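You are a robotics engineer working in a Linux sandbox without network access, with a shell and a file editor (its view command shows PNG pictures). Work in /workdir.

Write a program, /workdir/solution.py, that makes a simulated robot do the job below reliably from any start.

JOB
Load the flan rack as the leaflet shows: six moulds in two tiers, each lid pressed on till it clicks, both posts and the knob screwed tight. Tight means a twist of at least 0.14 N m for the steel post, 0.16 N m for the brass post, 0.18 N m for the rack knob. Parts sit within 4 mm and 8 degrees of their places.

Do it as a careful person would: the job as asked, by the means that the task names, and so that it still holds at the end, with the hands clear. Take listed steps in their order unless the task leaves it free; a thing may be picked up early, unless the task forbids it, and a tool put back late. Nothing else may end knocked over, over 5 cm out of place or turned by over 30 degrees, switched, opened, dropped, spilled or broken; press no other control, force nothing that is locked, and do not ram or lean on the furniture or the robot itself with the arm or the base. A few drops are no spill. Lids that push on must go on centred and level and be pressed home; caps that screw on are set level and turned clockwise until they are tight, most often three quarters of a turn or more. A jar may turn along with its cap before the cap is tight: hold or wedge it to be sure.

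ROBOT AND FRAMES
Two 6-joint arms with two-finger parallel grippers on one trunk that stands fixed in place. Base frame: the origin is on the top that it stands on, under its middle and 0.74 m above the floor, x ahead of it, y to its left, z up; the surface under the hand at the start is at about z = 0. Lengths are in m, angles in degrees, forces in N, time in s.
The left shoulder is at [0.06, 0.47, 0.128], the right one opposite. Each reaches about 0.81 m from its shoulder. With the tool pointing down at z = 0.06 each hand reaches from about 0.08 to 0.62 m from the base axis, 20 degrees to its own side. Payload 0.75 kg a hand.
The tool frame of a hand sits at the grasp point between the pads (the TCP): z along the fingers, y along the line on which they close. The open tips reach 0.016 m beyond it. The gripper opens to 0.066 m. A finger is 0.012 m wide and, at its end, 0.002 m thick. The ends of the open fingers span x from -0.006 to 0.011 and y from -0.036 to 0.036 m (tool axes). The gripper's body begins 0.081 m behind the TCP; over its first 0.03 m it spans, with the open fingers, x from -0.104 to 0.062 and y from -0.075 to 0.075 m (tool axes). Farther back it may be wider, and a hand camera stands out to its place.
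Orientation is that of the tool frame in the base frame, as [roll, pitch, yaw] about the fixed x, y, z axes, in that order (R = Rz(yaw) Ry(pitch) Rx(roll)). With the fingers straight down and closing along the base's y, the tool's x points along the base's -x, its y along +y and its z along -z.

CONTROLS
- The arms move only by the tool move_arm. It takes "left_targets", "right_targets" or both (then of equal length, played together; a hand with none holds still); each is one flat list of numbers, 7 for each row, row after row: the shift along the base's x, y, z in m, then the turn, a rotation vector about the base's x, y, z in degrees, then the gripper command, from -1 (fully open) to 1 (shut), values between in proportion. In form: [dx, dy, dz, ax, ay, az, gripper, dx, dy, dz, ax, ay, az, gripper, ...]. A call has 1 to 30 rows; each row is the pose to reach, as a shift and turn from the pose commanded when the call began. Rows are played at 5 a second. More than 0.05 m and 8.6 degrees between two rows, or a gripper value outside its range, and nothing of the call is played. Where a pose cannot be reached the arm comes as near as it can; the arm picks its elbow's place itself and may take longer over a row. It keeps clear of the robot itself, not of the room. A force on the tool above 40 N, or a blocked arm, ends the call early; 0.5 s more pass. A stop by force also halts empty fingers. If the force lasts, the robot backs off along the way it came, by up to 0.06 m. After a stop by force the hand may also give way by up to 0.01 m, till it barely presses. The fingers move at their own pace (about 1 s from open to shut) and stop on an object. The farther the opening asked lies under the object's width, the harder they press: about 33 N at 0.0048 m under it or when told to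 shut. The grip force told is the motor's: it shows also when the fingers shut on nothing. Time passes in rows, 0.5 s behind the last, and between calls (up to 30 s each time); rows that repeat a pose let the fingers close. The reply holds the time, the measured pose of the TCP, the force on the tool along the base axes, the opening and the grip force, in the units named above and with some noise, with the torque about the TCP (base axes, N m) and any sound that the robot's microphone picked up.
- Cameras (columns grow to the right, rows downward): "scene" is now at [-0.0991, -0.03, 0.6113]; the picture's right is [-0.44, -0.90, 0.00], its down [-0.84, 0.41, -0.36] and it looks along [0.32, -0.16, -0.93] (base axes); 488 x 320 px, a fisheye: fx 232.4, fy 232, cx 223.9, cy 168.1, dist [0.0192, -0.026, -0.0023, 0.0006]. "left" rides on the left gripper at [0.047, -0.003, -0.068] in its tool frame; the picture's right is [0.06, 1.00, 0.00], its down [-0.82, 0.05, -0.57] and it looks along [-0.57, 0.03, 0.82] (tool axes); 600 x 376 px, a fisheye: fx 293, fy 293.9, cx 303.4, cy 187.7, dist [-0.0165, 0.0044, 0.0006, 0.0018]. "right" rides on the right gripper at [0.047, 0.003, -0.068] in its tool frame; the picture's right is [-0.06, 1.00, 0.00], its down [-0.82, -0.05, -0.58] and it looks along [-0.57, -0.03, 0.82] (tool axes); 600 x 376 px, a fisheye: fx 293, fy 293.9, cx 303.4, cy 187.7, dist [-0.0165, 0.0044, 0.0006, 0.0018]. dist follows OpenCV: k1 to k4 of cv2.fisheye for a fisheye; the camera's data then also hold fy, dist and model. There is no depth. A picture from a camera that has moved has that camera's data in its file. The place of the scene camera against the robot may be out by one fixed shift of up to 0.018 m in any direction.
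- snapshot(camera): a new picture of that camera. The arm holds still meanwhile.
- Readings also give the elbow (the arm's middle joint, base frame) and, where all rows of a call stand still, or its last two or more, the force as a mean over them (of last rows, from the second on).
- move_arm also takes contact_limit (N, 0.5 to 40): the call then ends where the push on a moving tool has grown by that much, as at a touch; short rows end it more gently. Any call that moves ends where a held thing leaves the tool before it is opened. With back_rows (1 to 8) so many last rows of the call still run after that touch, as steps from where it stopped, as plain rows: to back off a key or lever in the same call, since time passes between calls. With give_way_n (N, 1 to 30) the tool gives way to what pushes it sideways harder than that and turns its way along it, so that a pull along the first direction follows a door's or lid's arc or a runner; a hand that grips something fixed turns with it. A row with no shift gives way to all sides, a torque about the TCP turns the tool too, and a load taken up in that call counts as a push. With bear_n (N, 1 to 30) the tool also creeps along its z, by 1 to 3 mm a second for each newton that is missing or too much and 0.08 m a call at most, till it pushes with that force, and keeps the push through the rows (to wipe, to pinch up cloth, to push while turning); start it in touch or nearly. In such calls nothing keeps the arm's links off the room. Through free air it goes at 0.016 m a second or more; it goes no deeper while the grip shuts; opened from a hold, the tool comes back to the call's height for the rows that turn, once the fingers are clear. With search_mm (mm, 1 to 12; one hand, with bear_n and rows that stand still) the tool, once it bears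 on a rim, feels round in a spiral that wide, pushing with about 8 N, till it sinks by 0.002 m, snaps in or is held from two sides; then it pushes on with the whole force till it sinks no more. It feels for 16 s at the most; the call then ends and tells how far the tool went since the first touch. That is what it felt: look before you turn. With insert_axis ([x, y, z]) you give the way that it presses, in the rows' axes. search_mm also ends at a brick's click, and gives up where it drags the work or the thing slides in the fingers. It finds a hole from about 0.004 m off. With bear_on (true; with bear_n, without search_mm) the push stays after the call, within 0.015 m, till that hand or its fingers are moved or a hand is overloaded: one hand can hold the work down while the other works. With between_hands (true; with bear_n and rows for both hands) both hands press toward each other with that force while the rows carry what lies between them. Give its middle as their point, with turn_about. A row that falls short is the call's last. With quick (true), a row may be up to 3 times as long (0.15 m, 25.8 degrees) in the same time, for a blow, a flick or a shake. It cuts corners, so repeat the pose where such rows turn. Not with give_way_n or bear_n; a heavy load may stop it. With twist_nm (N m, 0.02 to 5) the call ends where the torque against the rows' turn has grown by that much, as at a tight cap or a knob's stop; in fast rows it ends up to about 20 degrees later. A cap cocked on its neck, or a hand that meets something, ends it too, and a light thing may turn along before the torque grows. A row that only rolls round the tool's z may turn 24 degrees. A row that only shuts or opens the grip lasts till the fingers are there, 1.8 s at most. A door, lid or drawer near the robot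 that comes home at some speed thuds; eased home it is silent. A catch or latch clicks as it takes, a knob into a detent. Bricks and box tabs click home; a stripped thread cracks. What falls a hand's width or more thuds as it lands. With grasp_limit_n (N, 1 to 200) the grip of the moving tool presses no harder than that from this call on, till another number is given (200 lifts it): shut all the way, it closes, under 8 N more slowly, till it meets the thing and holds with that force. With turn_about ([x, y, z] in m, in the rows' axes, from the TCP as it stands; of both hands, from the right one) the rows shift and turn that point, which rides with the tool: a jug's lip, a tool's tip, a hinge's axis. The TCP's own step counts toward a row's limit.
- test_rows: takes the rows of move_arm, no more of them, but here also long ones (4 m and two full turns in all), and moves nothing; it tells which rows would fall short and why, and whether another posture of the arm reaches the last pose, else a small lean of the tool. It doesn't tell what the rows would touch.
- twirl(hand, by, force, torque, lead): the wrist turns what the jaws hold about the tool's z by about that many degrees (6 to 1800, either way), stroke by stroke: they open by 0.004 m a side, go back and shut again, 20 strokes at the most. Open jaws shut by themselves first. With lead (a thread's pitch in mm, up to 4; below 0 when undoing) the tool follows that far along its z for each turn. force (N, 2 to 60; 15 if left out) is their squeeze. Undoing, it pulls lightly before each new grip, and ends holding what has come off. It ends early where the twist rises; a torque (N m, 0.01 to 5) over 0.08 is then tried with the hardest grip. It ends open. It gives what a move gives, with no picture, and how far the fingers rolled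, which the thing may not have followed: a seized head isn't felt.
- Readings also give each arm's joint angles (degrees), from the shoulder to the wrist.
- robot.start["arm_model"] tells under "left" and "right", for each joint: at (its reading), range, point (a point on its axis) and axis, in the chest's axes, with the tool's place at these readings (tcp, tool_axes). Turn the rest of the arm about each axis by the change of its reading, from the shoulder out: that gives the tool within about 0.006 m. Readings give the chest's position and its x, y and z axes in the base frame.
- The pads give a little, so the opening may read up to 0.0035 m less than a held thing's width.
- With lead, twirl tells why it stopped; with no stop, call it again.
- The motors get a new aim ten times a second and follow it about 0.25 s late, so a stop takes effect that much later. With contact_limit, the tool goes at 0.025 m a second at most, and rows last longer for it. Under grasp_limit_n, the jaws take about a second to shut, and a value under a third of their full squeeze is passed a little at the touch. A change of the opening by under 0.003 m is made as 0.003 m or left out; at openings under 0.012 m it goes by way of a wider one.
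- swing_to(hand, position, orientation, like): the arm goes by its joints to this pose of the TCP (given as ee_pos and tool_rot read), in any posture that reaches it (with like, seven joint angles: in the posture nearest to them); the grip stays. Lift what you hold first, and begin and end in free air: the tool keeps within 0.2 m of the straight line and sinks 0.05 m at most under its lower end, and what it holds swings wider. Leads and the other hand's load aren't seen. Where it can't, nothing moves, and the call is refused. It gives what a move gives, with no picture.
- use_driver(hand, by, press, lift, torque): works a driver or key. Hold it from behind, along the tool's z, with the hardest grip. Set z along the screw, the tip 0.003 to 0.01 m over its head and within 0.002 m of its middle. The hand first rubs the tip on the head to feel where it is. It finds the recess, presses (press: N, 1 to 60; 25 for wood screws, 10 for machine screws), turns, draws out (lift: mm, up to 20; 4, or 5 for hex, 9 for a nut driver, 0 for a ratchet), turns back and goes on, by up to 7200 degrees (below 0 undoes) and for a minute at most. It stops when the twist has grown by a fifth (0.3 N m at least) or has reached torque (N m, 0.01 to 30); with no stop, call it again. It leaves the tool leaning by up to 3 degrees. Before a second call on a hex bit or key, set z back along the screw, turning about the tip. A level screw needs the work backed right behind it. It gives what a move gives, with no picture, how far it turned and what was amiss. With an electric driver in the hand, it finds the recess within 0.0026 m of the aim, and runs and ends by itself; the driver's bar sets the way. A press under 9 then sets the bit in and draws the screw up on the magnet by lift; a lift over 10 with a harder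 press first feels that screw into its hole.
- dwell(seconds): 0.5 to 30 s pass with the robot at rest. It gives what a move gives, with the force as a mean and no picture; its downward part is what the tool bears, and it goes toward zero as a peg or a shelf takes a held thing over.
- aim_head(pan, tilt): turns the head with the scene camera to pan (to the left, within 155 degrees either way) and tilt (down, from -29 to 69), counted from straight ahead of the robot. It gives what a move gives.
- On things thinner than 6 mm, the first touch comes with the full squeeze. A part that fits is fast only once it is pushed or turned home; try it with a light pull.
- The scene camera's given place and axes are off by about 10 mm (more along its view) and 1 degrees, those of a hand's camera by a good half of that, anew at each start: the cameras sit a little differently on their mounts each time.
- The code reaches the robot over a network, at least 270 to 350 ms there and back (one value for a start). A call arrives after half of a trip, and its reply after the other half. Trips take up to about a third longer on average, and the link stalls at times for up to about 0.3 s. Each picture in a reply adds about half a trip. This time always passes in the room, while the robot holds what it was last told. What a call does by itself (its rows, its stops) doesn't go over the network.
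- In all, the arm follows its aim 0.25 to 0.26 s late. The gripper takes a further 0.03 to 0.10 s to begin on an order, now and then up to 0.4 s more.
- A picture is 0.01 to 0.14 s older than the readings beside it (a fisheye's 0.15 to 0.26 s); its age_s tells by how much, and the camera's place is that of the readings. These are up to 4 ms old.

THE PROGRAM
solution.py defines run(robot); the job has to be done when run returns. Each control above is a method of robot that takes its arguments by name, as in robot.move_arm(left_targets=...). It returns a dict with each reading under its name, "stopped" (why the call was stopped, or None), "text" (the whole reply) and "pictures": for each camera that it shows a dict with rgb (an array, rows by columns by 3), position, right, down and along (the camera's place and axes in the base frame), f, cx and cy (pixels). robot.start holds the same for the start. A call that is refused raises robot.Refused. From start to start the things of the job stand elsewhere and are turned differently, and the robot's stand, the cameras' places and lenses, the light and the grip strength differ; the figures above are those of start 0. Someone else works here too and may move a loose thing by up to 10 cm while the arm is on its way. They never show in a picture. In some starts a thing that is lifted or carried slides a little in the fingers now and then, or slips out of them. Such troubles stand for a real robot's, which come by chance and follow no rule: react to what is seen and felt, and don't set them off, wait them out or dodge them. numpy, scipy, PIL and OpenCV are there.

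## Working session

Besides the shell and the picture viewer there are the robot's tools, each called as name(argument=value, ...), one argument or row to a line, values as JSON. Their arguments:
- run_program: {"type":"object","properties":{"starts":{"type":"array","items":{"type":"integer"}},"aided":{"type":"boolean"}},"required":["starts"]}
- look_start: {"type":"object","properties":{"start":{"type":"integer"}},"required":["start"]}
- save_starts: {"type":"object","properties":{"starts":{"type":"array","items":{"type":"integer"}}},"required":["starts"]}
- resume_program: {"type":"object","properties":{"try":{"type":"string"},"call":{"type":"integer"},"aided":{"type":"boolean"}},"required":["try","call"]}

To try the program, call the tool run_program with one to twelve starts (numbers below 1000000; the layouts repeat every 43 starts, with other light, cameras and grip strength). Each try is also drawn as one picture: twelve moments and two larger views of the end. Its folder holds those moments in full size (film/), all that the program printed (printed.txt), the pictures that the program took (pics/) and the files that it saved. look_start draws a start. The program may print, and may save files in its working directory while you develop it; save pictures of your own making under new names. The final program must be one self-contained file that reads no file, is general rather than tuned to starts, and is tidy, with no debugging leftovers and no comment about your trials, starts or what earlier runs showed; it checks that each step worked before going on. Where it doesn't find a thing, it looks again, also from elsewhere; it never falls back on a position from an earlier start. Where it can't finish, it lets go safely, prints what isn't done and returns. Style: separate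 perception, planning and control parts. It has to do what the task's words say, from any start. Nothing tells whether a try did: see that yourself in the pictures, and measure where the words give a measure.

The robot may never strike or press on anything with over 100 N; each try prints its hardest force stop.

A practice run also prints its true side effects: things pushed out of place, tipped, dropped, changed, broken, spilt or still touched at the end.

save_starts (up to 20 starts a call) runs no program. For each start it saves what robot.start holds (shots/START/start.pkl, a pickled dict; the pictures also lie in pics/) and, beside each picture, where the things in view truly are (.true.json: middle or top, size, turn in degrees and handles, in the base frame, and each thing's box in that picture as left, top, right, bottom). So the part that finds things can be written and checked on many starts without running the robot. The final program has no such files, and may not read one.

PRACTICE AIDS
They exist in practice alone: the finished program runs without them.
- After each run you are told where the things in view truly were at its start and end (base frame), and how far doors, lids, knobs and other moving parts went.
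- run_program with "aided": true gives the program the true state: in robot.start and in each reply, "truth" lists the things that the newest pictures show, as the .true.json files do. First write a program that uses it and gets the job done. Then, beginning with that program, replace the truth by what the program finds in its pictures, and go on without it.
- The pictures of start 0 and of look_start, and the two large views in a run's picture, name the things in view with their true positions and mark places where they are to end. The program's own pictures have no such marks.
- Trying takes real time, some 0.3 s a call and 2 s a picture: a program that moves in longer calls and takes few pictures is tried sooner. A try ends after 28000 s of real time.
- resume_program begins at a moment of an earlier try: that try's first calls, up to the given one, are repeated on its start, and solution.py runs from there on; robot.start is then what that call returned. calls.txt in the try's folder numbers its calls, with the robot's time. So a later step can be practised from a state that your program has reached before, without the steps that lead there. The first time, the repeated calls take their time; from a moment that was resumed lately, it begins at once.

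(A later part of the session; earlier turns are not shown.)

```bash
cd /workdir && sed -n 520,600p src/g_job.py && cat src/f_arm.py
```

```text
        if lift > 0:
            arm.move(raised(arm.tool, lift), 10 * MM)

    def undone(self):
        placed = len(self.rack.parts) - 1 if self.rack else 0
        tighten = ['tighten the ' + self.rack.parts[-1].kind.name] if self.slack else []
        return tighten + ['put on a ' + kind.name for kind in LEAFLET[placed:]]

    def step(self):
        if self.rack is None:
            self.prepare()
        elif self.slack:
            self.tighten()
        else:
            self.add(LEAFLET[len(self.rack.parts) - 1])

    def work(self):
        """Go step by step. After any trouble, clear the hands and look over the table before trying again."""
        in_vain, in_order = 0, True
        for arm in self.arms:
            arm.relax()
        while self.undone() and in_vain < PATIENCE:
            before = len(self.undone())
            try:
                if not in_order:
                    self.clear_hands()
                    if self.rack:
                        self.survey()
                self.step()
                in_order = True
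            except Trouble as trouble:
                print('Trouble: %s.' % trouble)
                in_order = False
            in_vain = in_vain + 1 if len(self.undone()) == before else 0
        try:
            self.clear_hands()
            for arm in self.arms:
                self.park(arm)
        except Trouble as trouble:
            print('Trouble: %s.' % trouble)


def run(robot):
    job = Job(robot)
    job.work()
    for doubt in job.doubts:
        print('Not sure: %s.' % doubt)
    print('Not done: %s.' % ', '.join(job.undone()) if job.undone() else 'The rack is loaded.')


# ======================================================================================
# Control: one arm
# ======================================================================================
SHOULDER, WRIST_ROLL = np.eye(6)[[1, 5]]


class Arm:
    """Moves one arm, allowing for its joints' friction and sag and for errors in its readings.

    q is what the joints read and aim what their motors were told. A joint comes to rest short
    of its aim by its friction, its sag and a remainder, the bias, which is learnt on the way;
    lead is that part of the aim which makes up for friction.
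    hold is the pose of the held thing in the tool's frame; shunned lists grasps that have failed.
    """

    FRICTION = np.array([0.27, 0.66, 0.5, 0.15, 0.17, 0.4]) * DEG
    SAG = np.array([0, 2.3, 2.1, 0, 0, 0]) * DEG
    STIFFNESS = np.array([43, 265, 227, 10, 37, 10])
    ROLL_RANGE = 162 * DEG
    SNUG = 0.07

    def __init__(self, robot, side):
        self.robot, self.side = robot, side
        self.kin = Kinematics(robot.start['arm_model'][side], np.array(robot.start['chest position']))
        self.offsets, self.grip = np.zeros(6), -1.0
        self.held = self.hold = None
        self.sounds, self.idle_twists, self.shunned = [], [], []
        self.read(robot.start)
        self.mount = inverse(self.tool) @ Picture(robot.start['pictures'][side]).pose
        self.guess_aim()

    def read(self, reply):
        def value(name):
            return np.array(reply[self.side + '_' + name], float)
        seed = value('joint angles')[Kinematics.JOINTS] * DEG
        turn = Rotation.from_euler('xyz', value('tool_rot'), degrees=True).as_matrix()
        exact = self.kin.solve(pose(value('ee_pos'), turn), seed)
        self.q = seed if exact is None or np.abs(exact - seed).max() > 0.3 * DEG else exact
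        self.gap, self.squeeze = float(value('finger_gap')), float(value('grip_force'))
        self.twist = -value('wrist_torque') @ turn[:, 2]
        if reply.get('heard'):
            self.sounds.append(str(reply['heard']))

    @property
    def tool(self):
        return self.kin.forward(self.q + self.offsets)

    def points(self):
        """Points on the hand and on what it holds, in the tool's frame."""
        hand = hand_points(max(self.gap, FULL_GAP * (1 - self.grip) / 2))
        return np.vstack([hand, load_points(self.held.kind, self.hold)]) if self.held else hand

    def pin(self, picture):
        """Give one of this arm's pictures its camera's pose by the present calibration."""
        tool = self.kin.forward(picture.joints + self.offsets)
        picture.pose = tool @ self.mount
        hide_fingers(picture, tool, picture.gap)
        return picture

    def look(self):
        data = self.robot.snapshot(camera=self.side)['pictures'][self.side]
        return self.pin(Picture(data, self.side, self.q, self.gap))

    def sag(self, q):
        return -self.kin.chain(q)[1][2] * self.SAG

    def lag(self):
        return self.aim + self.sag(self.q) - self.q

    def guess_aim(self):
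        """After a call that moved the motors' aim by itself, take it to lie where the arm rests."""
        self.aim, self.bias, self.lead, self.aim_known = self.q - self.sag(self.q), np.zeros(6), np.zeros(6), False

    def relax(self):
        """Aim the motors at where the arm is, so that it presses on nothing."""
        aim, self.lead = self.q - self.sag(self.q), np.zeros(6)
        if self.aim_known:
            return self.play([aim + self.bias])
        target = self.kin.forward(aim)
        angles = Rotation.from_matrix(target[:3, :3]).as_euler('xyz', degrees=True)
        try:
            self.read(self.robot.swing_to(hand=self.side, position=target[:3, 3].tolist(),
                                          orientation=angles.tolist(), like=np.insert(aim / DEG, 2, 0).tolist()))
        except self.robot.Refused:
            return
        self.aim, self.bias, self.aim_known = aim, np.zeros(6), True

    def send(self, steps, aim, **options):
        """Play rows of shifts and turns that end at this aim."""
        rows = np.array([[*step[:3], *step[3:] / DEG, self.grip] for step in steps])
        try:
            reply = self.robot.move_arm(**{self.side + '_targets': rows.ravel().tolist()}, **options)
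        except self.robot.Refused as refusal:
            raise Trouble('a move of the %s arm was refused: %s' % (self.side, refusal))
        self.read(reply)
        self.aim = aim
        if reply['stopped'] or 'out of reach' in reply['text']:
            self.guess_aim()
        if reply['stopped']:
            raise Trouble('the %s arm was stopped: %s' % (self.side, reply['stopped']))

    def play(self, aims, **options):
        start = self.kin.forward(self.aim)
        self.send([step_between(start, self.kin.forward(aim)) for aim in aims], aims[-1], **options)

    def posture(self, tool, seed):
        """The joint readings, near the seed, that give this pose."""
        q = self.kin.solve(tool, seed + self.offsets)
        if q is None or q[2] < 0.6 * self.kin.STRAIGHTEST or np.any(
                (q - self.offsets < self.kin.low + 5 * DEG) | (q - self.offsets > self.kin.high - 5 * DEG)):
            raise Trouble('the %s arm cannot reach there' % self.side)
        return q - self.offsets

    def track(self, postures):
        """Lead each joint through the postures, its aim running ahead by what friction takes.

        A joint that is to stand still keeps its aim, less that lead.
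        """
        level, last, aims = self.aim - self.lead + self.sag(self.q), self.q, []
        self.lead = np.zeros(6)
        for q in postures:
            moves = np.abs(q - last) > 0.02 * DEG
            self.lead = np.where(moves, np.sign(q - last) * self.FRICTION, self.lead)
            last, level = np.where(moves, q, last), np.where(moves, q + self.bias, level)
            aims.append(level - self.sag(last) + self.lead)
        self.play(aims)

    def bound_bias(self):
        """The bias, as far as it agrees with where the free arm has come to rest."""
        return np.clip(self.bias, self.lag() - self.FRICTION, self.lag() + self.FRICTION)

    def follow(self, tools, touching=False):
        """Go through poses that are one row apart. Only a way through free air tells the bias."""
        postures = [self.q]
        for tool in tools:
            postures.append(self.posture(tool, postures[-1]))
        for first in range(1, len(postures), 29):
            start, stretch = self.q, postures[first:first + 29]
            self.track(stretch + stretch[-1:])
            if not touching:
                last_step = stretch[-1] - ([start] * 4 + stretch)[-4]
                sure = (np.abs(last_step) > 0.25 * DEG) & (np.abs(self.q - start) > 0.15 * DEG)
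                self.bias = np.where(sure, self.lag() - np.sign(last_step) * self.FRICTION, self.bound_bias())

    def move(self, target, pace=30 * MM, touching=False):
        self.follow(between(self.kin, self.tool, target, pace)[1:], touching)

    def slopes(self, point):
        """How a point that rides with the tool moves with each joint."""
        tool, jacobian = self.kin.chain(self.q + self.offsets)
        return jacobian[:3] + np.cross(jacobian[3:].T, tool[:3, :3] @ point).T

    def settle(self, target, point=TIP, way=UP, tolerance=0.5 * MM):
        """Bring a point of the tool onto the line that leads this way to its place in the target pose.

        Only the wrist bends for it, since the large joints go by jerks of some millimetres.
        """
        for _ in range(6):
            slopes = self.slopes(point)[:, 3:5]
            turns = np.linalg.solve(np.c_[slopes, way], apply(target, point) - apply(self.tool, point))[:2]
            turns *= np.abs(turns) * np.linalg.norm(slopes, axis=0) > tolerance
            if not turns.any():
                break
            self.track([self.q + np.r_[0, 0, 0, np.clip(turns, -DEG, DEG), 0]] * 2)
            self.bias = self.bound_bias()

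    def centre(self, target):
        """Bring the fingers, which are near this pose, closely to it."""
        miss = step_between(self.tool, target)
        if np.linalg.norm(miss[:3]) > 3.5 * MM or np.linalg.norm(miss[3:5]) > DEG:
            self.move(target, 5 * MM)
        self.settle(target)

    def dip_way(self, point):
        """How a point of the tool moves in a dip, for each unit of height."""
        return self.slopes(point)[:, 1] / self.slopes(point)[2, 1]

    def dip(self, point, rise, short):
        """Raise or lower a point of the tool by the shoulder alone. The other joints stick, so it keeps its line.

        It may end short by so much, where it meets something; if it stops sooner, it is aimed farther.
        """
        slope = self.slopes(point)[2, 1]
        goal = self.q[1] + rise / slope
        for _ in range(3):
            turn, count = SHOULDER * (goal - self.q[1]), int(abs(rise) / (3 * MM)) + 1
            self.track([self.q + turn * min(k + 1, count) / count for k in range(count + 1)])
            if (goal - self.q[1]) * slope * np.sign(rise) < short:
                return
            self.bias = self.bias + SHOULDER * np.clip(goal - self.q[1], -0.4 * DEG, 0.4 * DEG)

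    def before_dip(self, target, point, rise):
        """The pose from which a dip by rise leads to the target."""
        q = self.posture(target, self.q) + self.offsets
        return self.kin.forward(q + SHOULDER * rise / self.slopes(point)[2, 1])

    def press(self, force):
        """Come down on what lies just under the finger tips, and bear on it for a moment with about this force.

        Each joint is aimed on by as much as its share of the force bends it, so that nothing is pushed sideways.
        """
        slopes = self.slopes(TIP)[2]
        rest = np.where(SHOULDER, self.q - self.sag(self.q) + self.bias, self.aim - self.lead)
        touch = rest - SHOULDER * (np.sign(slopes[1]) * self.FRICTION + 3 * MM / slopes[1])
        self.lead = np.zeros(6)
        self.play([touch - share * force * slopes / self.STIFFNESS
                   for share in (0, 0, 0.25, 0.5, 0.75, 1, 1, 1, 1, 0.66, 0.33, 0)] + [rest] * 2)

    def roll_left(self, way):
        """How far the wrist can still roll clockwise (way 1) or back (way -1), seen from above."""
        return self.ROLL_RANGE - way * self.kin.spin * self.aim[5]

    def roll(self, angle):
        count = max(int(np.ceil(abs(angle) / (20 * DEG))), 1)
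        axis = self.kin.forward(self.aim)[:3, 2]
        self.send([np.r_[0, 0, 0, axis * angle * k / count] for k in range(1, count + 1)],
                  self.aim + WRIST_ROLL * self.kin.spin * angle)

    def wind(self, goal, stride):
        """Roll clockwise by strides, and in small steps once it goes hard, till the twist has reached the goal.

        It also ends where the fingers slip or the wrist runs out. Gives the last three twists, over and
        above the wrist's own friction; fewer if the thing has only just come snug or still runs free.
        """
        twists, gap = [], self.gap
        while len(twists) < 7 and abs(self.gap - gap) < MM and not (len(twists) > 2 and np.mean(twists[-3:]) > goal):
            step = min(stride if not twists else 4 * DEG if twists[-1] < goal else DEG, self.roll_left(1))
            if step < 0.9 * DEG:
                break
            self.roll(step)
            twists.append(self.twist - np.mean(self.idle_twists))
            if np.mean(twists) < self.SNUG:
                self.idle_twists.append(self.twist)
                twists = []
        return twists[-3:]

    def clicked(self):
        return any('snap' in sound or 'click' in sound for sound in self.sounds)

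    def aim_fingers(self, gap):
        """The fingers go to this gap in the course of the next move."""
        self.grip = 1 - 2 * gap / FULL_GAP

    def open(self, gap):
        self.relax()
        self.aim_fingers(gap)
        self.held = None
        for _ in range(3):
            self.play([self.aim] * 2)
            if self.gap > gap - 4 * MM:
                return
        raise Trouble('the %s hand does not open' % self.side)

    def shut(self, squeeze):
        self.relax()
        self.aim_fingers(0)
        for _ in range(3):
            self.play([self.aim] * 3, grasp_limit_n=squeeze)
            if self.squeeze > 0.6 * min(squeeze, 30):
                return

    def grips(self, kind):
        return self.grip > 0.99 and kind.width - 5 * MM < self.gap < kind.width + 4 * MM
```

```bash
cd /workdir && cat src/c_parts.py
```

```text
# ======================================================================================
# Perception: the parts (each in its own frame, with the origin in the middle of its foot)
# ======================================================================================
PLATE_RADIUS = 90 * MM
RING_CIRCLE, HOLE_CIRCLE = 56 * MM, 70 * MM
BASE_TOP = 14 * MM
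SHEET = 2 * MM
HUB_TOP = 14 * MM
STEEL_BODY, BRASS_BODY, STUD = 68 * MM, 57 * MM, 24 * MM
MOULD_TOP = 42 * MM
TRAY_FLOOR = 6 * MM
FULL_GAP = 66 * MM
TRUNK_RADIUS, MOUNT_RADIUS = 50 * MM, 110 * MM


def arc(radius, height, eye, low=-np.inf, high=np.inf, channel='colour', sign=1, strength=0.03,
        count=48, centre=(0, 0)):
    """That part of a circle whose outside faces the eye by between low and high."""
    edges = circle_edges(radius, height, channel, sign, strength, count, centre)
    faces = facing(edges, eye)
    return only(edges, (faces > low) & (faces < high))


def flanks(bottom, top, eye, count=12):
    """The two outlines of an upright cylinder or cone; its bottom and top are each a radius and a height."""
    spread = np.arccos(min(bottom[0] / np.hypot(eye[0], eye[1]), 1.0))
    sides = heading(np.arctan2(eye[1], eye[0]) + np.array([spread, -spread]))
    return [line_edges(bottom[0] * side + bottom[1] * UP, top[0] * side + top[1] * UP, side, 'colour', 1, 0.025,
                       count) for side in sides]


def ring_centres(top):
    return RING_CIRCLE * heading(np.arange(3) * 120 * DEG) + top * UP


def ring_edges(top, eye):
    walls = ((23.1, 0, -np.inf, -0.1, -1), (24.5, 6.8, -np.inf, -0.1, 1),
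             (26, 0, 0.3, np.inf, 1), (26, 6.8, 0.3, np.inf, -1))
    return [arc(radius * MM, top + height * MM, eye, low, high, 'shade', sign, 0.03, 40, centre)
            for centre in ring_centres(top) for radius, height, low, high, sign in walls]


def hub_edges(eye):
    return [arc(11 * MM, HUB_TOP, eye, strength=0.02, count=36),
            arc(3.5 * MM, HUB_TOP, eye, count=24)]


def base_edges(eye):
    return [arc(PLATE_RADIUS, BASE_TOP, eye, channel='warm', strength=0.02, count=120)
            ] + ring_edges(BASE_TOP, eye)


def ringed_edges(eye):
    return [arc(PLATE_RADIUS, SHEET, eye, count=120)] + ring_edges(SHEET, eye)


def shelf_edges(eye):
    holes = [arc(3.8 * MM, SHEET, eye, count=10, centre=radius * MM * way)
             for radius in (40, 57.8, 75.9) for way in heading(np.array([60, 180, 300]) * DEG)]
    return ringed_edges(eye) + hub_edges(eye) + holes


def hubbed_edges(eye):
    return [arc(PLATE_RADIUS, SHEET, eye, count=120)] + hub_edges(eye)


def cover_edges(eye):
    holes = [arc(4.2 * MM, SHEET, eye, low=0, channel='warm', sign=-1, strength=0.04, count=12, centre=centre)
             for centre in HOLE_CIRCLE * heading(np.arange(12) * 30 * DEG)]
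    return [arc(PLATE_RADIUS, SHEET, eye, channel='warm', strength=0.04, count=120)] + hub_edges(eye) + holes


def mould_edges(eye):
    return [arc(26.5 * MM, MOULD_TOP, eye, channel='yellow', sign=-1, strength=0.04, count=72)]


def close_mould_edges(eye):
    return [arc(26.4 * MM, MOULD_TOP, eye, low=-0.3, channel='yellow', sign=-1, strength=0.04, count=72),
            arc(26.8 * MM, MOULD_TOP, eye, high=0.1, strength=0.02, count=72),
            arc(24.7 * MM, 35.8 * MM, eye, high=-0.2, channel='shade', strength=0.015, count=72),
            arc(22 * MM, 0, eye, low=0.3)]


def lid_edges(eye):
    return [arc(29.8 * MM, 6 * MM, eye, high=0, channel='red', sign=-1, count=72),
            arc(29.8 * MM, 0, eye, low=0.02, channel='red', sign=-1, count=72),
            arc(8.6 * MM, 20.7 * MM, eye, channel='shade', sign=0, strength=0.02, count=30)]


def close_lid_edges(eye):
    return [arc(29.8 * MM, 6 * MM, eye, channel='red', sign=-1, count=72),
            arc(8.2 * MM, 21 * MM, eye, channel='shade', strength=0.012, count=30)]


def post_edges(radius, body, eye):
    shoulder = arc(radius, body, eye, count=40)
    stud = [(np.eye(4), 3 * MM, body, body + STUD)]
    return ([only(shoulder, ~behind(eye, shoulder.points, stud)), arc(radius, 0, eye, low=0.15, count=30),
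             arc(3 * MM, body + STUD - MM, eye, high=-0.1, count=20)]
            + flanks((radius, 0), (radius, body), eye, 20) + flanks((3 * MM, body), (3 * MM, body + STUD), eye, 10))


def knob_edges(eye):
    return [arc(16.4 * MM, 25 * MM, eye, high=-0.05, channel='shade', count=60),
            arc(16.65 * MM, 15.4 * MM, eye, low=0.08, strength=0.02, count=60)]


def side_edges(sections, eye):
    """The outline of a part that lies on its side; each of its sections is a cylinder or a cone."""
    edges = []
    for bottom, top in sections:
        edges += flanks(bottom, top, eye, int((top[1] - bottom[1]) / (1.8 * MM)))
        for (radius, height), outward in ((bottom, -1), (top, 1)):
            in_view = (eye[2] - height) * outward > 0.25 * np.hypot(eye[0], eye[1])
            edges.append(arc(radius, height, eye, low=-np.inf if in_view else 0, count=int(1.8 * radius / MM)))
    return edges


def lies(frame):
    return tilt_of(frame) > 45 * DEG


def at_rest(frame):
    """The frame of a part at rest: upright, unless it is clearly tilted. If it lies, its y is level."""
    if lies(frame):
        return pose(frame[:3, 3], rot(np.arctan2(frame[1, 2], frame[0, 2]) * UP) @ rot([0, tilt_of(frame), 0]))
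    return frame if tilt_of(frame) > 4 * DEG else upright(frame[:3, 3], yaw_of(frame))


class Kind:
    """A sort of part. Sizes are given in mm and degrees.

    solids are its cylinders (radius, from, to) and period the turn after which it looks the same.
    edges(eye) lists what shows of it, and held_edges(eye) what it is found by in the fingers.
    It is gripped where it is width wide, with the finger tips at the height tips, with squeeze N
    and the hand leaning by lean at most. It first meets its seat at the height entry over it, and
    sinks to the height rest; the next part sits on it at the height bears. twist is the torque
    in N m at which it is tight, if it is screwed on; drag is how far it is turned along when
    the part on it is tightened. If it can fall over, it then lies tilted by prone and shows its
    sections (radius and height at the bottom, and at the top).
    """

    def __init__(self, name, solids, edges, held_edges=None, period=0, width=0, tips=0, squeeze=0, lean=0,
                 entry=0, rest=0, bears=0, twist=0, drag=0, prone=0, sections=()):
        self.name, self.squeeze, self.twist = name, squeeze, twist
        self.edges, self.held_edges = edges, held_edges or edges
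        self.side_edges = partial(side_edges, np.reshape(sections, (-1, 2, 2)) * MM)
        self.solids = [tuple(size * MM for size in solid) for solid in solids]
        self.width, self.tips, self.entry, self.rest, self.bears = np.array([width, tips, entry, rest, bears]) * MM
        self.period, self.lean, self.drag, self.prone = np.array([period, lean, drag, prone]) * DEG
        self.radius, self.height = max(solid[0] for solid in self.solids), self.solids[-1][2]
        self.opening = min(self.width + 18 * MM, FULL_GAP)
        self.clear = self.height - self.tips + 8 * MM

    def outline(self, frame):
        """The edges that show of it in this pose, however it is turned about its own axis."""
        return self.side_edges if lies(frame) else self.held_edges if self.period else self.edges


RINGED = Kind('ringed plate', [(90, 0, 2)], ringed_edges, period=120)
BASE = Kind('base', [(90, 0, 14), (3, 14, 26)], base_edges, period=120, bears=14)
SHELF = Kind('shelf', [(90, 0, 2), (11, 2, 14)], shelf_edges, hubbed_edges, period=120,
             width=22, tips=4, squeeze=30, lean=32, entry=24, bears=14, drag=1.5)
COVER = Kind('cover', [(90, 0, 2), (11, 2, 14)], cover_edges, hubbed_edges, period=30,
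             width=22, tips=4, squeeze=30, lean=32, entry=24, bears=14, drag=10)
MOULD = Kind('mould', [(24, 0, 20), (27, 20, 42)], mould_edges, close_mould_edges,
             width=51, tips=22, squeeze=15, lean=16, entry=7, bears=36.8,
             prone=84, sections=[(22, 0, 26.6, 42)])
LID = Kind('lid', [(30, 0, 7), (8.7, 7, 21)], lid_edges, close_lid_edges,
           width=16, tips=9.5, squeeze=25, lean=16, entry=5, rest=2)
STEEL = Kind('steel post', [(9.5, 0, 68), (3, 68, 92)], partial(post_edges, 9.17 * MM, STEEL_BODY),
             width=19, tips=48, squeeze=40, lean=12, entry=12, rest=4.5, bears=68, twist=0.14,
             prone=90, sections=[(9.3, 0, 9.3, 68), (3, 68, 3, 92)])
BRASS = Kind('brass post', [(9.5, 0, 57), (3, 57, 81)], partial(post_edges, 9.28 * MM, BRASS_BODY),
             width=19, tips=36, squeeze=40, lean=12, entry=10, rest=4, bears=57, twist=0.16,
             prone=90, sections=[(9.3, 0, 9.3, 57), (3, 57, 3, 81)])
KNOB = Kind('knob', [(11, 0, 15), (16.7, 15, 27)], knob_edges,
            width=33, tips=13, squeeze=20, lean=16, entry=10, rest=6.3, twist=0.18,
            prone=70, sections=[(11, 0, 11, 13), (16.6, 15, 16.4, 25)])
STOCK = {COVER: 1, SHELF: 1, MOULD: 6, LID: 6, BRASS: 1, KNOB: 1, STEEL: 1}


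class Thing:
    """A part, where it was last seen, and its home: the place on the table to which it can go back.

    It is staged once one hand has put it ready for the other.
    """

    def __init__(self, of_kind, at):
        self.kind, self.pose, self.home, self.staged = of_kind, at, at, False

    @property
    def position(self):
        return self.pose[:3, 3]

    @property
    def extent(self):
        """The points under and over its middle that are as low and as high as it reaches."""
        half, tilt = self.kind.height / 2, tilt_of(self.pose)
        return apply(self.pose, half * UP) + np.outer([-1, 1], UP) * (half * np.cos(tilt) + self.kind.radius * np.sin(tilt))

    @property
    def clear(self):
        """How far over the place where they grip it the fingers pass freely."""
        return self.kind.radius + 22 * MM if lies(self.pose) else self.kind.clear

    def solids(self):
        return [(self.pose,) + solid for solid in self.kind.solids]


class Rack:
    """The base and the parts that have been put on it, in their order."""

    def __init__(self, base):
        self.base, self.parts, self.level = base, [base], base.position[2]

    def level_pose(self):
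        return upright([*self.base.position[:2], self.level], yaw_of(self.base.pose))

    def move_to(self, base_pose):
        for part in self.parts[1:]:
            part.pose = base_pose @ inverse(self.base.pose) @ part.pose
        self.base.pose = base_pose

    def bears(self, thing):
        return flat_distance(thing.position, self.base.position) < PLATE_RADIUS

    def tier(self):
        """The uppermost plate and what stands on it, in the base's frame."""
        tier = self.parts[max(k for k, part in enumerate(self.parts) if part.kind.period):]
        return [Thing(part.kind, inverse(self.base.pose) @ part.pose) for part in tier]

    def open_mould(self):
        """The first mould without a lid, while the lids of a tier are put on."""
        return self.parts[-3]

    def seat(self, kind):
        """Where the next part belongs, in the base's frame. Of the free rings the farthest comes first."""
        tier = self.tier()
        if kind is MOULD:
            rings = [tier[0].pose @ pose(centre) for centre in ring_centres(tier[0].kind.solids[0][2])]
            free = [ring for ring in rings if all(flat_distance(ring[:3, 3], part.position) > 20 * MM for part in tier)]
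            return max(free, key=lambda ring: (self.base.pose @ ring)[0, 3])
        under = tier[-3] if kind is LID else tier[0] if kind.twist else next(p for p in tier if p.kind.twist)
        return upright(under.position + under.kind.bears * UP, kind.drag)

    def edges(self, eye):
        """The edges that show of the uppermost tier, in the base's frame."""
        tier, groups = self.tier(), {}
        for part in tier:
            others = solids_of(other for other in tier[1:] if other is not part)
            for edges in part.kind.edges(apply(inverse(part.pose), eye)):
                points, turn = apply(part.pose, edges.points), part.pose[:3, :3].T
                rows = np.hstack([points, edges.along @ turn, edges.outward @ turn])
                groups.setdefault(edges[3:], []).append(rows[~behind(eye, points, others)])
        return [Edges(*np.split(np.vstack(rows), 3, axis=1), *look) for look, rows in groups.items()]


def solids_of(things):
    return [solid for thing in things for solid in thing.solids()]


def behind(eye, points, solids, margin=1.2 * MM):
    """Which points have one of the cylinders between them and the eye."""
    hidden = np.zeros(len(points), bool)
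    for frame, radius, low, high in solids:
        start = apply(inverse(frame), eye)
        sight = apply(inverse(frame), points) - start
        crossings = (np.array([[low], [high]]) - start[2]) / np.where(sight[:, 2] == 0, 1e-9, sight[:, 2])
        enter, leave = np.clip(np.sort(crossings, axis=0), 0, 0.998)
        nearest = np.clip(-sight[:, :2] @ start[:2] / ((sight[:, :2] ** 2).sum(1) + 1e-12), enter, leave)
        miss = np.linalg.norm(start[:2] + nearest[:, None] * sight[:, :2], axis=1)
        hidden |= (leave > enter) & (miss < radius + margin)
    return hidden


# ======================================================================================
# Perception: the robot's own fingers
# ======================================================================================
TIP = np.array([2.5, 0, 16]) * MM


def finger_corners(gap, side, heights):
    """The four corners of a finger's cross-section, at these heights over its tip (tool frame)."""
    front, back = -1.42 * MM - 0.36 * heights, 8.53 * MM + 0.192 * heights
    inner, outer = gap / 2 + 0.1 * heights, gap / 2 + 1.68 * MM + 0.46 * heights
    return np.array([np.c_[x, side * y, TIP[2] - heights]
                     for x, y in ((front, inner), (back, inner), (back, outer), (front, outer))])


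def finger_edges(gap):
    edges = []
    for side in (1, -1):
        front, back, outer, _ = finger_corners(gap, side, np.array([0, 25, 40]) * MM)
        edges += [line_edges(back[0], front[0], [0, -side, 0], 'light', 1, 0.04, 10, 0.2),
                  line_edges(front[0], front[2], [0, -side, 0], 'light', 1, 0.04, 20, 0.06),
                  line_edges(outer[0], outer[1], [1, side, 0], 'light', 1, 0.04, 16, 0.06)]
    return edges


def hide_fingers(picture, tool, gap):
    mask = np.zeros(picture.hidden.shape, np.uint8)
    for side in (1, -1):
        outline = picture.project(apply(tool, finger_corners(gap, side, np.arange(0, 73, 8) * MM)))
        for k in range(outline.shape[1] - 1):
            hull = cv2.convexHull(outline[:, k:k + 2].reshape(-1, 2).round().astype(np.int32))
            cv2.fillConvexPoly(mask, hull, 1)
    picture.hidden = cv2.dilate(mask, np.ones((9, 9), np.uint8)).astype(np.float32)


def locate_fingers(picture, tool):
    picture.hidden[:] = 0
    edges = finger_edges(picture.gap)
    points, outward = (np.vstack([e[field] for e in edges]) for field in (0, 2))
    steps = np.arange(-15, 15.1, 1.5) * MM
    shifts = np.stack(np.meshgrid(steps, steps, steps), -1).reshape(-1, 1, 3)
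    outside, inside = (picture.sample(picture.channel('shade'),
                                      picture.project(apply(tool, points + shifts + side * outward)))
                       for side in (1.2 * MM, -1.2 * MM))
    best = shifts[np.clip(outside - inside, -1, 1).sum(1).argmax(), 0]
    return fit_edges(picture, lambda eye: edges, tool @ pose(best),
                     sigmas(10 * MM, 10 * MM, 0.7 * DEG, 0.7 * DEG), (6, 4, 2, 2))


def finger_mount(pictures, kin, offsets):
    """The camera's pose in the frame of the fingers, from a picture that shows them well."""
    best, mount = 0.5, None
    for picture in pictures:
        fit = locate_fingers(picture, kin.forward(picture.joints + offsets))
        if fit.support > best:
            best, mount = fit.support, inverse(fit.pose) @ picture.pose
        if best > 0.93:
            break
    if mount is None:
        raise Trouble('the fingers do not show')
    return mount
```

```bash
cd /workdir && cat src/d_search.py
```

```text
# ======================================================================================
# Perception: locating a part whose place is roughly known
# ======================================================================================
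def edge_contrast(picture, edges, frames):
    """For each of many trial frames, how much of an edge shows at each model point (0 to 1)."""
    local = inverse(picture.pose) @ frames
    at = picture.pixels(edges.points @ local[:, :3, :3].transpose(0, 2, 1) + local[:, None, :3, 3])
    middle = local[len(local) // 2]
    along, outward = (picture.pixels(apply(middle, edges.points + 1e-4 * way))
                      - picture.pixels(apply(middle, edges.points)) for way in (edges.along, edges.outward))
    normal = along[:, ::-1] * [1, -1] / (np.linalg.norm(along, axis=1)[:, None] + 1e-12)
    normal *= np.where((outward * normal).sum(1) < 0, -1.5, 1.5)[:, None]
    image = picture.softened(edges.channel)
    outside, inside = picture.sample(image, at + normal), picture.sample(image, at - normal)
    slope = (outside - inside) / 3
    if edges.channel == 'colour':
        slope = np.linalg.norm(slope, axis=-1) / ((outside + inside).mean(-1) / 2 + 10)
    slope = slope * edges.sign if edges.sign else np.abs(slope)
    return np.tanh(np.maximum(slope, 0) / (2 * edges.strength)) * picture.shows(at)


def frame_scores(picture, model, frames, blockers=()):
    """How well the model's edges show in each of the trial frames, which lie near the middle one."""
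    middle, eye = frames[len(frames) // 2], picture.pose[:3, 3]
    scores = np.zeros(len(frames))
    for edges in model(apply(inverse(middle), eye)):
        edges = only(edges, ~behind(eye, apply(middle, edges.points), blockers))
        if len(edges.points):
            scores += edge_contrast(picture, edges, frames).sum(1)
    return scores


def best_frame(picture, model, frames, blockers=()):
    return frames[frame_scores(picture, model, frames, blockers).argmax()]


def shifted_frames(frame, *ranges):
    """The frame at every point of a grid of shifts along the base's axes."""
    shifts = np.stack(np.meshgrid(*ranges, indexing='ij'), -1).reshape(-1, 3)
    frames = np.tile(frame, (len(shifts), 1, 1))
    frames[:, :3, 3] += shifts
    return frames


def locate(picture, model, guess, sigma, blockers=(), reaches=(4, 3, 2, 2)):
    eye = picture.pose[:3, 3]
    return fit_edges(picture, model, guess, sigma, reaches, lambda points: behind(eye, points, blockers))


def best_fit(fits):
    return max(fits, key=lambda fit: fit.support)


def fullest_fit(fits):
    """The best of fits that differ in how much of the part they have in view."""
    return max(fits, key=lambda fit: fit.support * fit.matches)


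def with_pattern(picture, kind, frame, sigma, blockers=(), reaches=(4, 3, 2, 2)):
    """Locate a plate whose middle is known, turning it so that its rings and holes lie on those in the picture."""
    guesses = []
    for middle in span(kind.period / 2, 15 * DEG)[1:]:
        frames = np.array([turned(frame, middle + yaw) for yaw in span(7.5 * DEG, 0.75 * DEG)])
        scores = frame_scores(picture, kind.edges, frames, blockers)
        guesses.append((scores.max() - scores.mean(), frames[scores.argmax()]))
    guesses.sort(key=lambda guess: -guess[0])
    fit = best_fit(locate(picture, kind.edges, guess, sigma, blockers, reaches) for _, guess in guesses[:2])
    turn = yaw_of(inverse(frame) @ fit.pose)
    return fit._replace(pose=turned(fit.pose, wrap(turn, kind.period) - turn))


def sight(picture, kind, guess, blockers=(), tilt=0.4 * DEG):
    """Locate a part that stands or lies within a few millimetres of the guess."""
    flat, model = span(6 * MM, MM), kind.outline(guess)
    guess = best_frame(picture, model, shifted_frames(guess, flat, flat, span(4.5 * MM, 1.5 * MM)), blockers)
    sigma = sigmas(3 * MM, 2 * MM, tilt, 3 * DEG if kind.period or lies(guess) else 1e-6)
    if kind.period:
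        return with_pattern(picture, kind, guess, sigma, blockers)
    return locate(picture, model, guess, sigma, blockers)


def fallen_poses(kind, place):
    """The ways in which a dropped part comes to rest on this place: on its side, propped up, or on top of others."""
    def resting(tilt, way):
        turn, foot = rot(tilt * heading(way + np.pi / 2)), kind.solids[0][0] * np.sin(tilt)
        return pose(place + foot * UP - turn[:, 2] * [1, 1, 0] * kind.height / 2, turn)

    if kind.prone:
        return [resting(kind.prone, way) for way in np.arange(0, 360, 4) * DEG]
    return ([resting(tilt * DEG, way) for tilt in range(4, 29, 4) for way in np.arange(0, 2 * np.pi, 4.5 / tilt)]
            + [upright(place + height * UP) for height in np.arange(0, 50, 4) * MM])


def stud_shows(picture, kind, blockers, frame):
    """How far a thin bar shows where the stud of a lying post belongs; below 0 if that place looks bare."""
    eye = picture.pose[:3, 3]
    side = np.cross(frame[:3, 2], eye - frame[:3, 3])
    axis = apply(frame, np.linspace(kind.bears + 5 * MM, kind.height - 3 * MM, 10)[:, None] * UP)
    pixels = picture.project(axis + np.reshape([9, -9, -1.5, 0, 1.5], (-1, 1, 1)) * MM * side / np.linalg.norm(side))
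    colours = picture.sample(picture.softened('colour'), pixels)
    contrast = np.linalg.norm(colours[:2, None] - colours[2:], axis=-1).min(0).max(0) / (colours.mean() + 10)
    seen = picture.shows(pixels).all(0) & ~behind(eye, axis, [*blockers, (frame, *kind.solids[0])])
    return (np.tanh(contrast / 0.2) - 0.5) @ seen


def search_fallen(picture, kind, place, blockers=()):
    """Locate a part that has fallen near this place on the ground."""
    def likeliest(frame):
        frames = shifted_frames(frame, flat, flat, [0])
        scores = frame_scores(picture, kind.outline(frame), frames, blockers)
        return scores.max(), frames[scores.argmax()]

    flat, sigma = span(42 * MM, 2 * MM), sigmas(3 * MM, (3 if kind.prone else 10) * MM, 4 * DEG, 3 * DEG)
    guesses = [max(map(likeliest, alike), key=lambda guess: guess[0])[1]
               for alike in np.array_split(fallen_poses(kind, place), 24)]
    fit = fullest_fit(locate(picture, kind.outline(guess), guess, sigma, blockers, (6, 4, 3, 2, 2)) for guess in guesses)
    if kind in (STEEL, BRASS):
        ways = fit.pose, fit.pose @ pose(kind.bears * UP, rot([0, np.pi, 0]))
        return fit._replace(pose=max(ways, key=partial(stud_shows, picture, kind, blockers)))
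    return with_pattern(picture, kind, fit.pose, sigmas(MM, MM, DEG, 3 * DEG), blockers) if kind.period else fit


def slipped_holds(hold, tips):
    """The hold slid along the pads by every small amount, and tipped between them by each of these angles."""
    slips = np.array(list(product(span(10 * MM, MM), span(12 * MM, MM), tips)))
    pads = TIP - [0, 0, 6 * MM]
    changes = np.tile(np.eye(4), (len(slips), 1, 1))
    changes[:, :3, :3] = Rotation.from_rotvec(slips[:, 2:] * [0, 1, 0]).as_matrix()
    changes[:, :3, 3] = pads - changes[:, :3, :3] @ pads + slips[:, [0, 0, 1]] * [1, 0, 1]
    return changes @ hold


def sight_held(picture, kind, tool, hold):
    """Locate a part in the fingers. That it has slid, tipped or turned is believed only if it shows clearly."""
    def refined(guess, reaches):
        return locate(picture, kind.held_edges, guess, sigmas(2 * MM, 2 * MM, 2 * DEG), reaches=reaches)

    fit = refined(tool @ hold, (6, 4, 3, 2, 2))
    guesses = [best_frame(picture, kind.held_edges, tool @ slipped_holds(hold, middle + span(3 * DEG, 1.5 * DEG)))
               for middle in span(15 * DEG, 7.5 * DEG)]
    slipped = best_fit(refined(guess, (4, 3, 2, 2)) for guess in guesses)
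    if slipped.support > fit.support + (0.12 if fit.support > 0.5 else 0):
        fit = slipped
    return with_pattern(picture, kind, fit.pose, sigmas(MM, MM, 0.5 * DEG, 3 * DEG)) if kind.period else fit


def sight_rack(picture, rack, blockers=(), guess=None):
    """Locate the base by all that shows of the rack."""
    guess, flat = rack.level_pose() if guess is None else guess, span(9.6 * MM, 1.2 * MM)
    guess = best_frame(picture, rack.edges, shifted_frames(guess, flat, flat, [0]), blockers)
    return locate(picture, rack.edges, guess, sigmas(4 * MM, 3 * MM, 0.5 * DEG, 3 * DEG), blockers, (8, 4, 3, 2, 2))


def search_rack(picture, rack, blockers):
    """Locate the base of a rack that may have been pushed aside and turned."""
    fit = sight_rack(picture, rack, blockers)
    if fit.support > 0.6:
        return fit
    flat = span(0.11, 3 * MM)
    guess = best_frame(picture, rack.edges, shifted_frames(rack.level_pose(), flat, flat, [0]))
    guess = best_frame(picture, rack.edges, np.array([turned(guess, yaw) for yaw in span(58 * DEG, 2 * DEG)]))
    return best_fit([fit, sight_rack(picture, rack, blockers, guess)])


# ======================================================================================
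# Perception: searching the table
# ======================================================================================
class Grid:
    """Places on the table, rows along x and columns along y."""

    STEP = 2 * MM

    def __init__(self, low, high):
        xs, ys = (np.arange(a, b, self.STEP) for a, b in zip(low[:2], high))
        self.points = np.stack(np.meshgrid(xs, ys, [0.0], indexing='ij'), -1)[:, :, 0]
        self.shape = self.points.shape[:2]

    def distances(self, centre):
        return np.hypot(self.points[..., 0] - centre[0], self.points[..., 1] - centre[1])

    def view(self, picture, channel, height):
        """The picture redrawn on the level plane at this height, and where it shows that plane."""
        pixels, eye = picture.project(self.points + height * UP), picture.pose[:3, 3]
        steep = self.distances(eye) < 1.7 * (eye[2] - height)
        return picture.sample(picture.channel(channel), pixels), picture.shows(pixels) & steep


TABLE = Grid((-0.1, -0.7), (0.72, 0.7))

# From above, each part shows discs (heights, radii in mm) that differ from what lies around them
# in one of the ways listed. A flan is yellow, or else bleached by a highlight. A place that has
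# less of the look than least is not taken for the part.
Look = namedtuple('Look', 'contrasts heights inside outside least', defaults=[0.35])
LOOKS = {
    RINGED: Look({'yellow': -0.15}, [5], 80, 100),
    BASE: Look({'yellow': -0.15}, [14], 80, 100),
    SHELF: Look({'yellow': -0.15}, [2], 80, 100),
    COVER: Look({'warm': -0.6}, [2], 80, 100),
    MOULD: Look({'yellow': 0.3, 'shade': 0.5}, [41], 20, 32, 0.37),
    LID: Look({'red': 0.6}, [5], 24, 36),
    KNOB: Look({'lively': -0.8}, [22], 10, 24),
    STEEL: Look({'yellow': -0.12}, [69], 4, 16, 0.55),
    BRASS: Look({'yellow': 0.25}, [12, 32, 52], 3, 17, 0.55),
}
# A part that is not clearly seen standing is looked for lying, and then less strictly.
SECOND_LOOKS = [
    (BRASS, Look({'yellow': 0.25}, [10], 3, 38, 0.55)),
    (MOULD, Look({'yellow': -0.12}, [35], 11, 38, 0.5)),
    (STEEL, Look({'yellow': -0.12}, [12], 3, 42, 0.55)),
    (STEEL, LOOKS[STEEL]._replace(least=0.35)),
]


def likeness(pictures, look, grid, level=TRAY_FLOOR / 2):
    """For each place, how much of this look it has (up to 1). Steep views count most."""
    total, weight = np.zeros((2,) + grid.shape, np.float32)
    pad = int(look.outside * MM / grid.STEP) + 2

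    def samples(image, angle):
        """The padded image inside and outside the disc, on two opposite sides."""
        corners = [pad + np.round(radius * MM / grid.STEP * heading(angle + half)[:2]).astype(int)
                   for half in (0, np.pi) for radius in (look.inside, look.outside)]
        return [image[row:row + grid.shape[0], column:column + grid.shape[1]] for row, column in corners]

    def excess(image, angle):
        a, beside_a, b, beside_b = samples(image, angle)
        return np.minimum(a - beside_a, b - beside_b)

    for picture, height in product(pictures, look.heights):
        views = [grid.view(picture, channel, level + height * MM) for channel in look.contrasts]
        images = [np.pad(cv2.GaussianBlur(values, (0, 0), 1.1) / contrast, pad)
                  for (values, _), contrast in zip(views, look.contrasts.values())]
        seen, eye = np.pad(views[0][1], pad), picture.pose[:3, 3]
        steepness = (1 + (grid.distances(eye) / (eye[2] - level)) ** 2) ** -2
        for angle in np.arange(8) * np.pi / 8:
            counts = steepness * np.all(samples(seen, angle), axis=0)
            total += counts * np.tanh(np.max([excess(image, angle) for image in images], axis=0))
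            weight += counts
    return total / (weight + 1.5 * len(look.heights))


def peaks(score, grid, spacing, count, least):
    """The best places on a score map, at least spacing apart."""
    score, found = score.copy(), []
    while len(found) < count and score.max() > least:
        found.append(grid.points[np.unravel_index(score.argmax(), grid.shape)])
        score[grid.distances(found[-1]) < spacing] = least
    return found


def likeliest_place(picture, kind, near, within):
    """The place near the given one that looks most like such a part, or None."""
    half = within + LOOKS[kind].outside * MM
    grid = Grid(near - half, near + half)
    places = peaks(likeness([picture], LOOKS[kind], grid, near[2]) * (grid.distances(near) < within), grid, 0, 1, 0.15)
    return places[0] + near[2] * UP if places else None


def sight_loose(picture, thing, within, blockers, tilt):
    """Locate a loose part that may have moved by so much since it was seen; if at all, it may also have fallen."""
    kind, guess = thing.kind, thing.pose
    if tilt_of(guess) > DEG:
        tilt = max(tilt, 2 * DEG)
    elif within:
        place = likeliest_place(picture, kind, thing.position, within)
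        guess = guess if place is None else upright(place, yaw_of(guess))
    fit = sight(picture, kind, guess, blockers, tilt)
    if within and (fit.support < 0.5 or lies(guess)):
        fallen = search_fallen(picture, kind, thing.extent[0], blockers)
        if fallen.support > max(fit.support + 0.1, 0.45) and fallen.matches > 30:
            return fallen
    return fit


def sight_plate(picture, kind, near, yaw=0.0):
    """Locate a plate from a rough place, with a camera whose tilt may be off."""
    def rim(eye):
        return kind.edges(eye)[:1]

    place = likeliest_place(picture, kind, near, 0.07)
    guess = upright(near if place is None else place, yaw)
    guess = best_frame(picture, rim, shifted_frames(guess, *[span(12 * MM, 2 * MM)] * 3))
    guess = locate(picture, rim, guess, sigmas(10 * MM, 10 * MM, 4 * DEG), reaches=(8, 6, 4, 3)).pose
    return with_pattern(picture, kind, guess, sigmas(10 * MM, 10 * MM, 4 * DEG, 4 * DEG), reaches=(6, 4, 3, 2, 2))


def best_sighting(pictures, place, sighting):
    """The best fit that sighting(picture) gives in those pictures that show most around the place."""
    around = place + 70 * MM * heading(np.arange(24) * 15 * DEG)
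    pictures = sorted(pictures, key=lambda picture: flat_distance(picture.pose[:3, 3], place)
                      - picture.shows(picture.project(around)).mean())
    return fullest_fit(map(sighting, pictures[:3]))


def find_plates(pictures):
    """Rough places of the base and the shelf: the two ringed plates, the base nearer the middle."""
    fits, around = [], 50 * MM * heading(np.arange(12) * 30 * DEG)
    for picture in pictures:
        for place in peaks(likeness([picture], LOOKS[RINGED], TABLE), TABLE, 0.15, 3, 0.35):
            is_blue = np.median(picture.sample(picture.channel('warm'), picture.project(place + around))) < -0.15
            if not is_blue:
                fits.append(sight_plate(picture, RINGED, place + TRAY_FLOOR * UP))
    places = []
    for fit in sorted(fits, key=lambda fit: -fit.support):
        if fit.support > 0.5 and all(flat_distance(fit.pose[:3, 3], place) > 0.15 for place in places):
            places.append(fit.pose[:3, 3] * [1, 1, 0])
    if len(places) < 2:
        raise Trouble('the base and the shelf are not both in view')
    return sorted(places[:2], key=lambda place: abs(place[1]))


def hide_things(pictures, things):
    around = heading(np.arange(24) * 15 * DEG)
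    for picture, (frame, radius, low, high) in product(pictures, solids_of(things)):
        rims = np.vstack([(radius + 3 * MM) * around + height * UP for height in (low, high)])
        hull = cv2.convexHull(picture.project(apply(frame, rims)).round().astype(np.int32))
        cv2.fillConvexPoly(picture.hidden, hull, 1)


def depth_in(mask):
    return cv2.distanceTransform(mask.astype(np.uint8), cv2.DIST_L2, 5) * Grid.STEP


def grown(mask, distance):
    """The mask widened by this distance; narrowed if it is negative."""
    return depth_in(~mask) <= distance if distance > 0 else depth_in(mask) > -distance


class Ground:
    """What covers the table: bare wood, trays, or something foreign that has to be kept clear of."""

    def __init__(self, pictures, things):
        seen_by, floor_by, tray_by = np.zeros((3,) + TABLE.shape)
        for camera in {picture.camera for picture in pictures}:
            views = [(*TABLE.view(picture, 'yellow', 3 * MM), TABLE.view(picture, 'red', 3 * MM)[0])
                     for picture in pictures if picture.camera == camera]
            colours = np.vstack([np.c_[yellow[seen], red[seen]] for yellow, seen, red in views])
            wood = np.median(colours[(colours[:, 0] > 0.38) & (colours[:, 1] > 0.14)], axis=0)
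            for yellow, seen, red in views:
                floor = seen & (cv2.blur(yellow, (3, 3)) > wood[0] - 0.2)
                seen_by += seen
                floor_by += floor
                tray_by += floor & (cv2.blur(red, (3, 3)) < wood[1] - 0.17)
        floor = floor_by > 0.4 * seen_by
        tray = floor & (tray_by > 0.5 * floor_by)
        covered = [TABLE.distances(thing.position) < thing.kind.radius + 10 * MM for thing in things]
        labels = cv2.connectedComponents(grown(np.any([floor] + covered, axis=0), -6 * MM).astype(np.uint8))[1]
        self.table = grown(grown(labels == 1 + np.bincount(labels.ravel())[1:].argmax(), 31 * MM), -25 * MM)
        self.tray = grown(grown(tray, -4 * MM), 4 * MM) & self.table
        self.wood = floor & self.table & ~tray
        self.foreign = grown(grown((seen_by > 0) & ~self.table, -10 * MM), 10 * MM)

    def level(self, place, radius):
        """The height of what a part stands on, judged by what lies around it."""
        around = np.abs(TABLE.distances(place) - radius - 15 * MM) < 5 * MM
        return TRAY_FLOOR if self.tray[around].sum() > self.wood[around].sum() else 0.0


def take_stock(pictures, known, shoulders, missed):
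    """Find the ground, and roughly where those loose parts are that are not yet known.

    missed lists things that a closer look has not borne out; their places count less.
    """
    hide_things(pictures, known)
    free = TABLE.distances((0, 0)) > TRUNK_RADIUS + 20 * MM
    for shoulder in shoulders:
        free &= TABLE.distances(shoulder) > MOUNT_RADIUS
    found, ground = [], None
    for kind, look in [(kind, LOOKS[kind]) for kind in STOCK] + SECOND_LOOKS:
        if kind.twist:
            ground = ground or Ground(pictures, known + found)
            free &= grown(ground.table, -look.outside * MM / 2)
        count = STOCK[kind] - sum(thing.kind is kind for thing in known + found)
        if not count:
            continue
        misses = sum(TABLE.distances(thing.extent[0]) < 35 * MM for thing in missed if thing.kind is kind)
        score = likeness(pictures, look, TABLE) * free * 0.75 ** misses
        things = [Thing(kind, upright(place + TRAY_FLOOR / 2 * UP))
                  for place in peaks(score, TABLE, 1.8 * kind.radius, count, look.least)]
        for thing in things if kind.period else ():
            fit = best_sighting(pictures, thing.position, partial(sight_plate, kind=kind, near=thing.position))
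            thing.pose = turned(thing.pose, yaw_of(fit.pose))
        hide_things(pictures, things)
        found += things
    for thing in found:
        thing.pose[2, 3] = ground.level(thing.position, thing.kind.radius)
    return ground, found


# ======================================================================================
# Perception: the errors in the arms' readings
# ======================================================================================
def solve_calibration(kin, mount, sightings, height):
    """Joint offsets and camera mount that make several sightings of one plate agree.

    A sighting is the joints' readings and the camera's pose in the plate's frame. Also gives
    the plate's pose.
    """
    first = kin.forward(sightings[0][0]) @ mount @ inverse(sightings[0][1])
    plate = upright([*first[:2, 3], height], yaw_of(first))
    aligned = []
    for q, camera in sightings:
        turn = yaw_of(kin.forward(q) @ mount @ inverse(camera)) - yaw_of(plate)
        aligned.append((q, upright((0, 0, 0), turn - wrap(turn, BASE.period)) @ camera))
    noise = sigmas(0.3 * MM, 0.3 * MM, 0.1 * DEG, 0.1 * DEG)
    prior = np.r_[np.array([0.6, 0.6, 0.6, 2, 2, 2]) * DEG, [0.2 * MM] * 3, np.array([0.15, 0.4, 0.15]) * DEG,
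                  sigmas(30 * MM, MM, 1e-5, 1)]

    def misses(scaled):
        x = scaled * prior
        return np.concatenate([step_between(kin.forward(q + x[:6]) @ nudged(mount, x[6:12]),
                                            nudged(plate, x[12:]) @ camera) / noise
                               for q, camera in aligned] + [scaled])

    result = least_squares(misses, np.zeros(18))
    if np.sqrt(np.mean(result.fun ** 2)) > 2.5:
        raise Trouble('the views of a plate do not agree')
    x = result.x * prior
    return x[:6], nudged(mount, x[6:12]), nudged(plate, x[12:])


def shoulder_errors(shoulders, sightings):
    """The turn of each arm about its shoulder that brings their sightings of the base together."""
    slopes = np.array([[*np.cross(UP, seen[:3, 3] - shoulder)[:2], 1] for shoulder, seen in zip(shoulders, sightings)])
    miss = np.r_[(sightings[1] - sightings[0])[:2, 3], wrap(yaw_of(sightings[1]) - yaw_of(sightings[0]), BASE.period)]
    noise = np.array([2 * MM, 2 * MM, 0.6 * DEG])
    system = np.vstack([slopes.T * [1, -1] / noise[:, None], np.eye(2) / (1.5 * DEG)])
    return np.linalg.lstsq(system, np.r_[miss / noise, 0, 0], rcond=None)[0]
```

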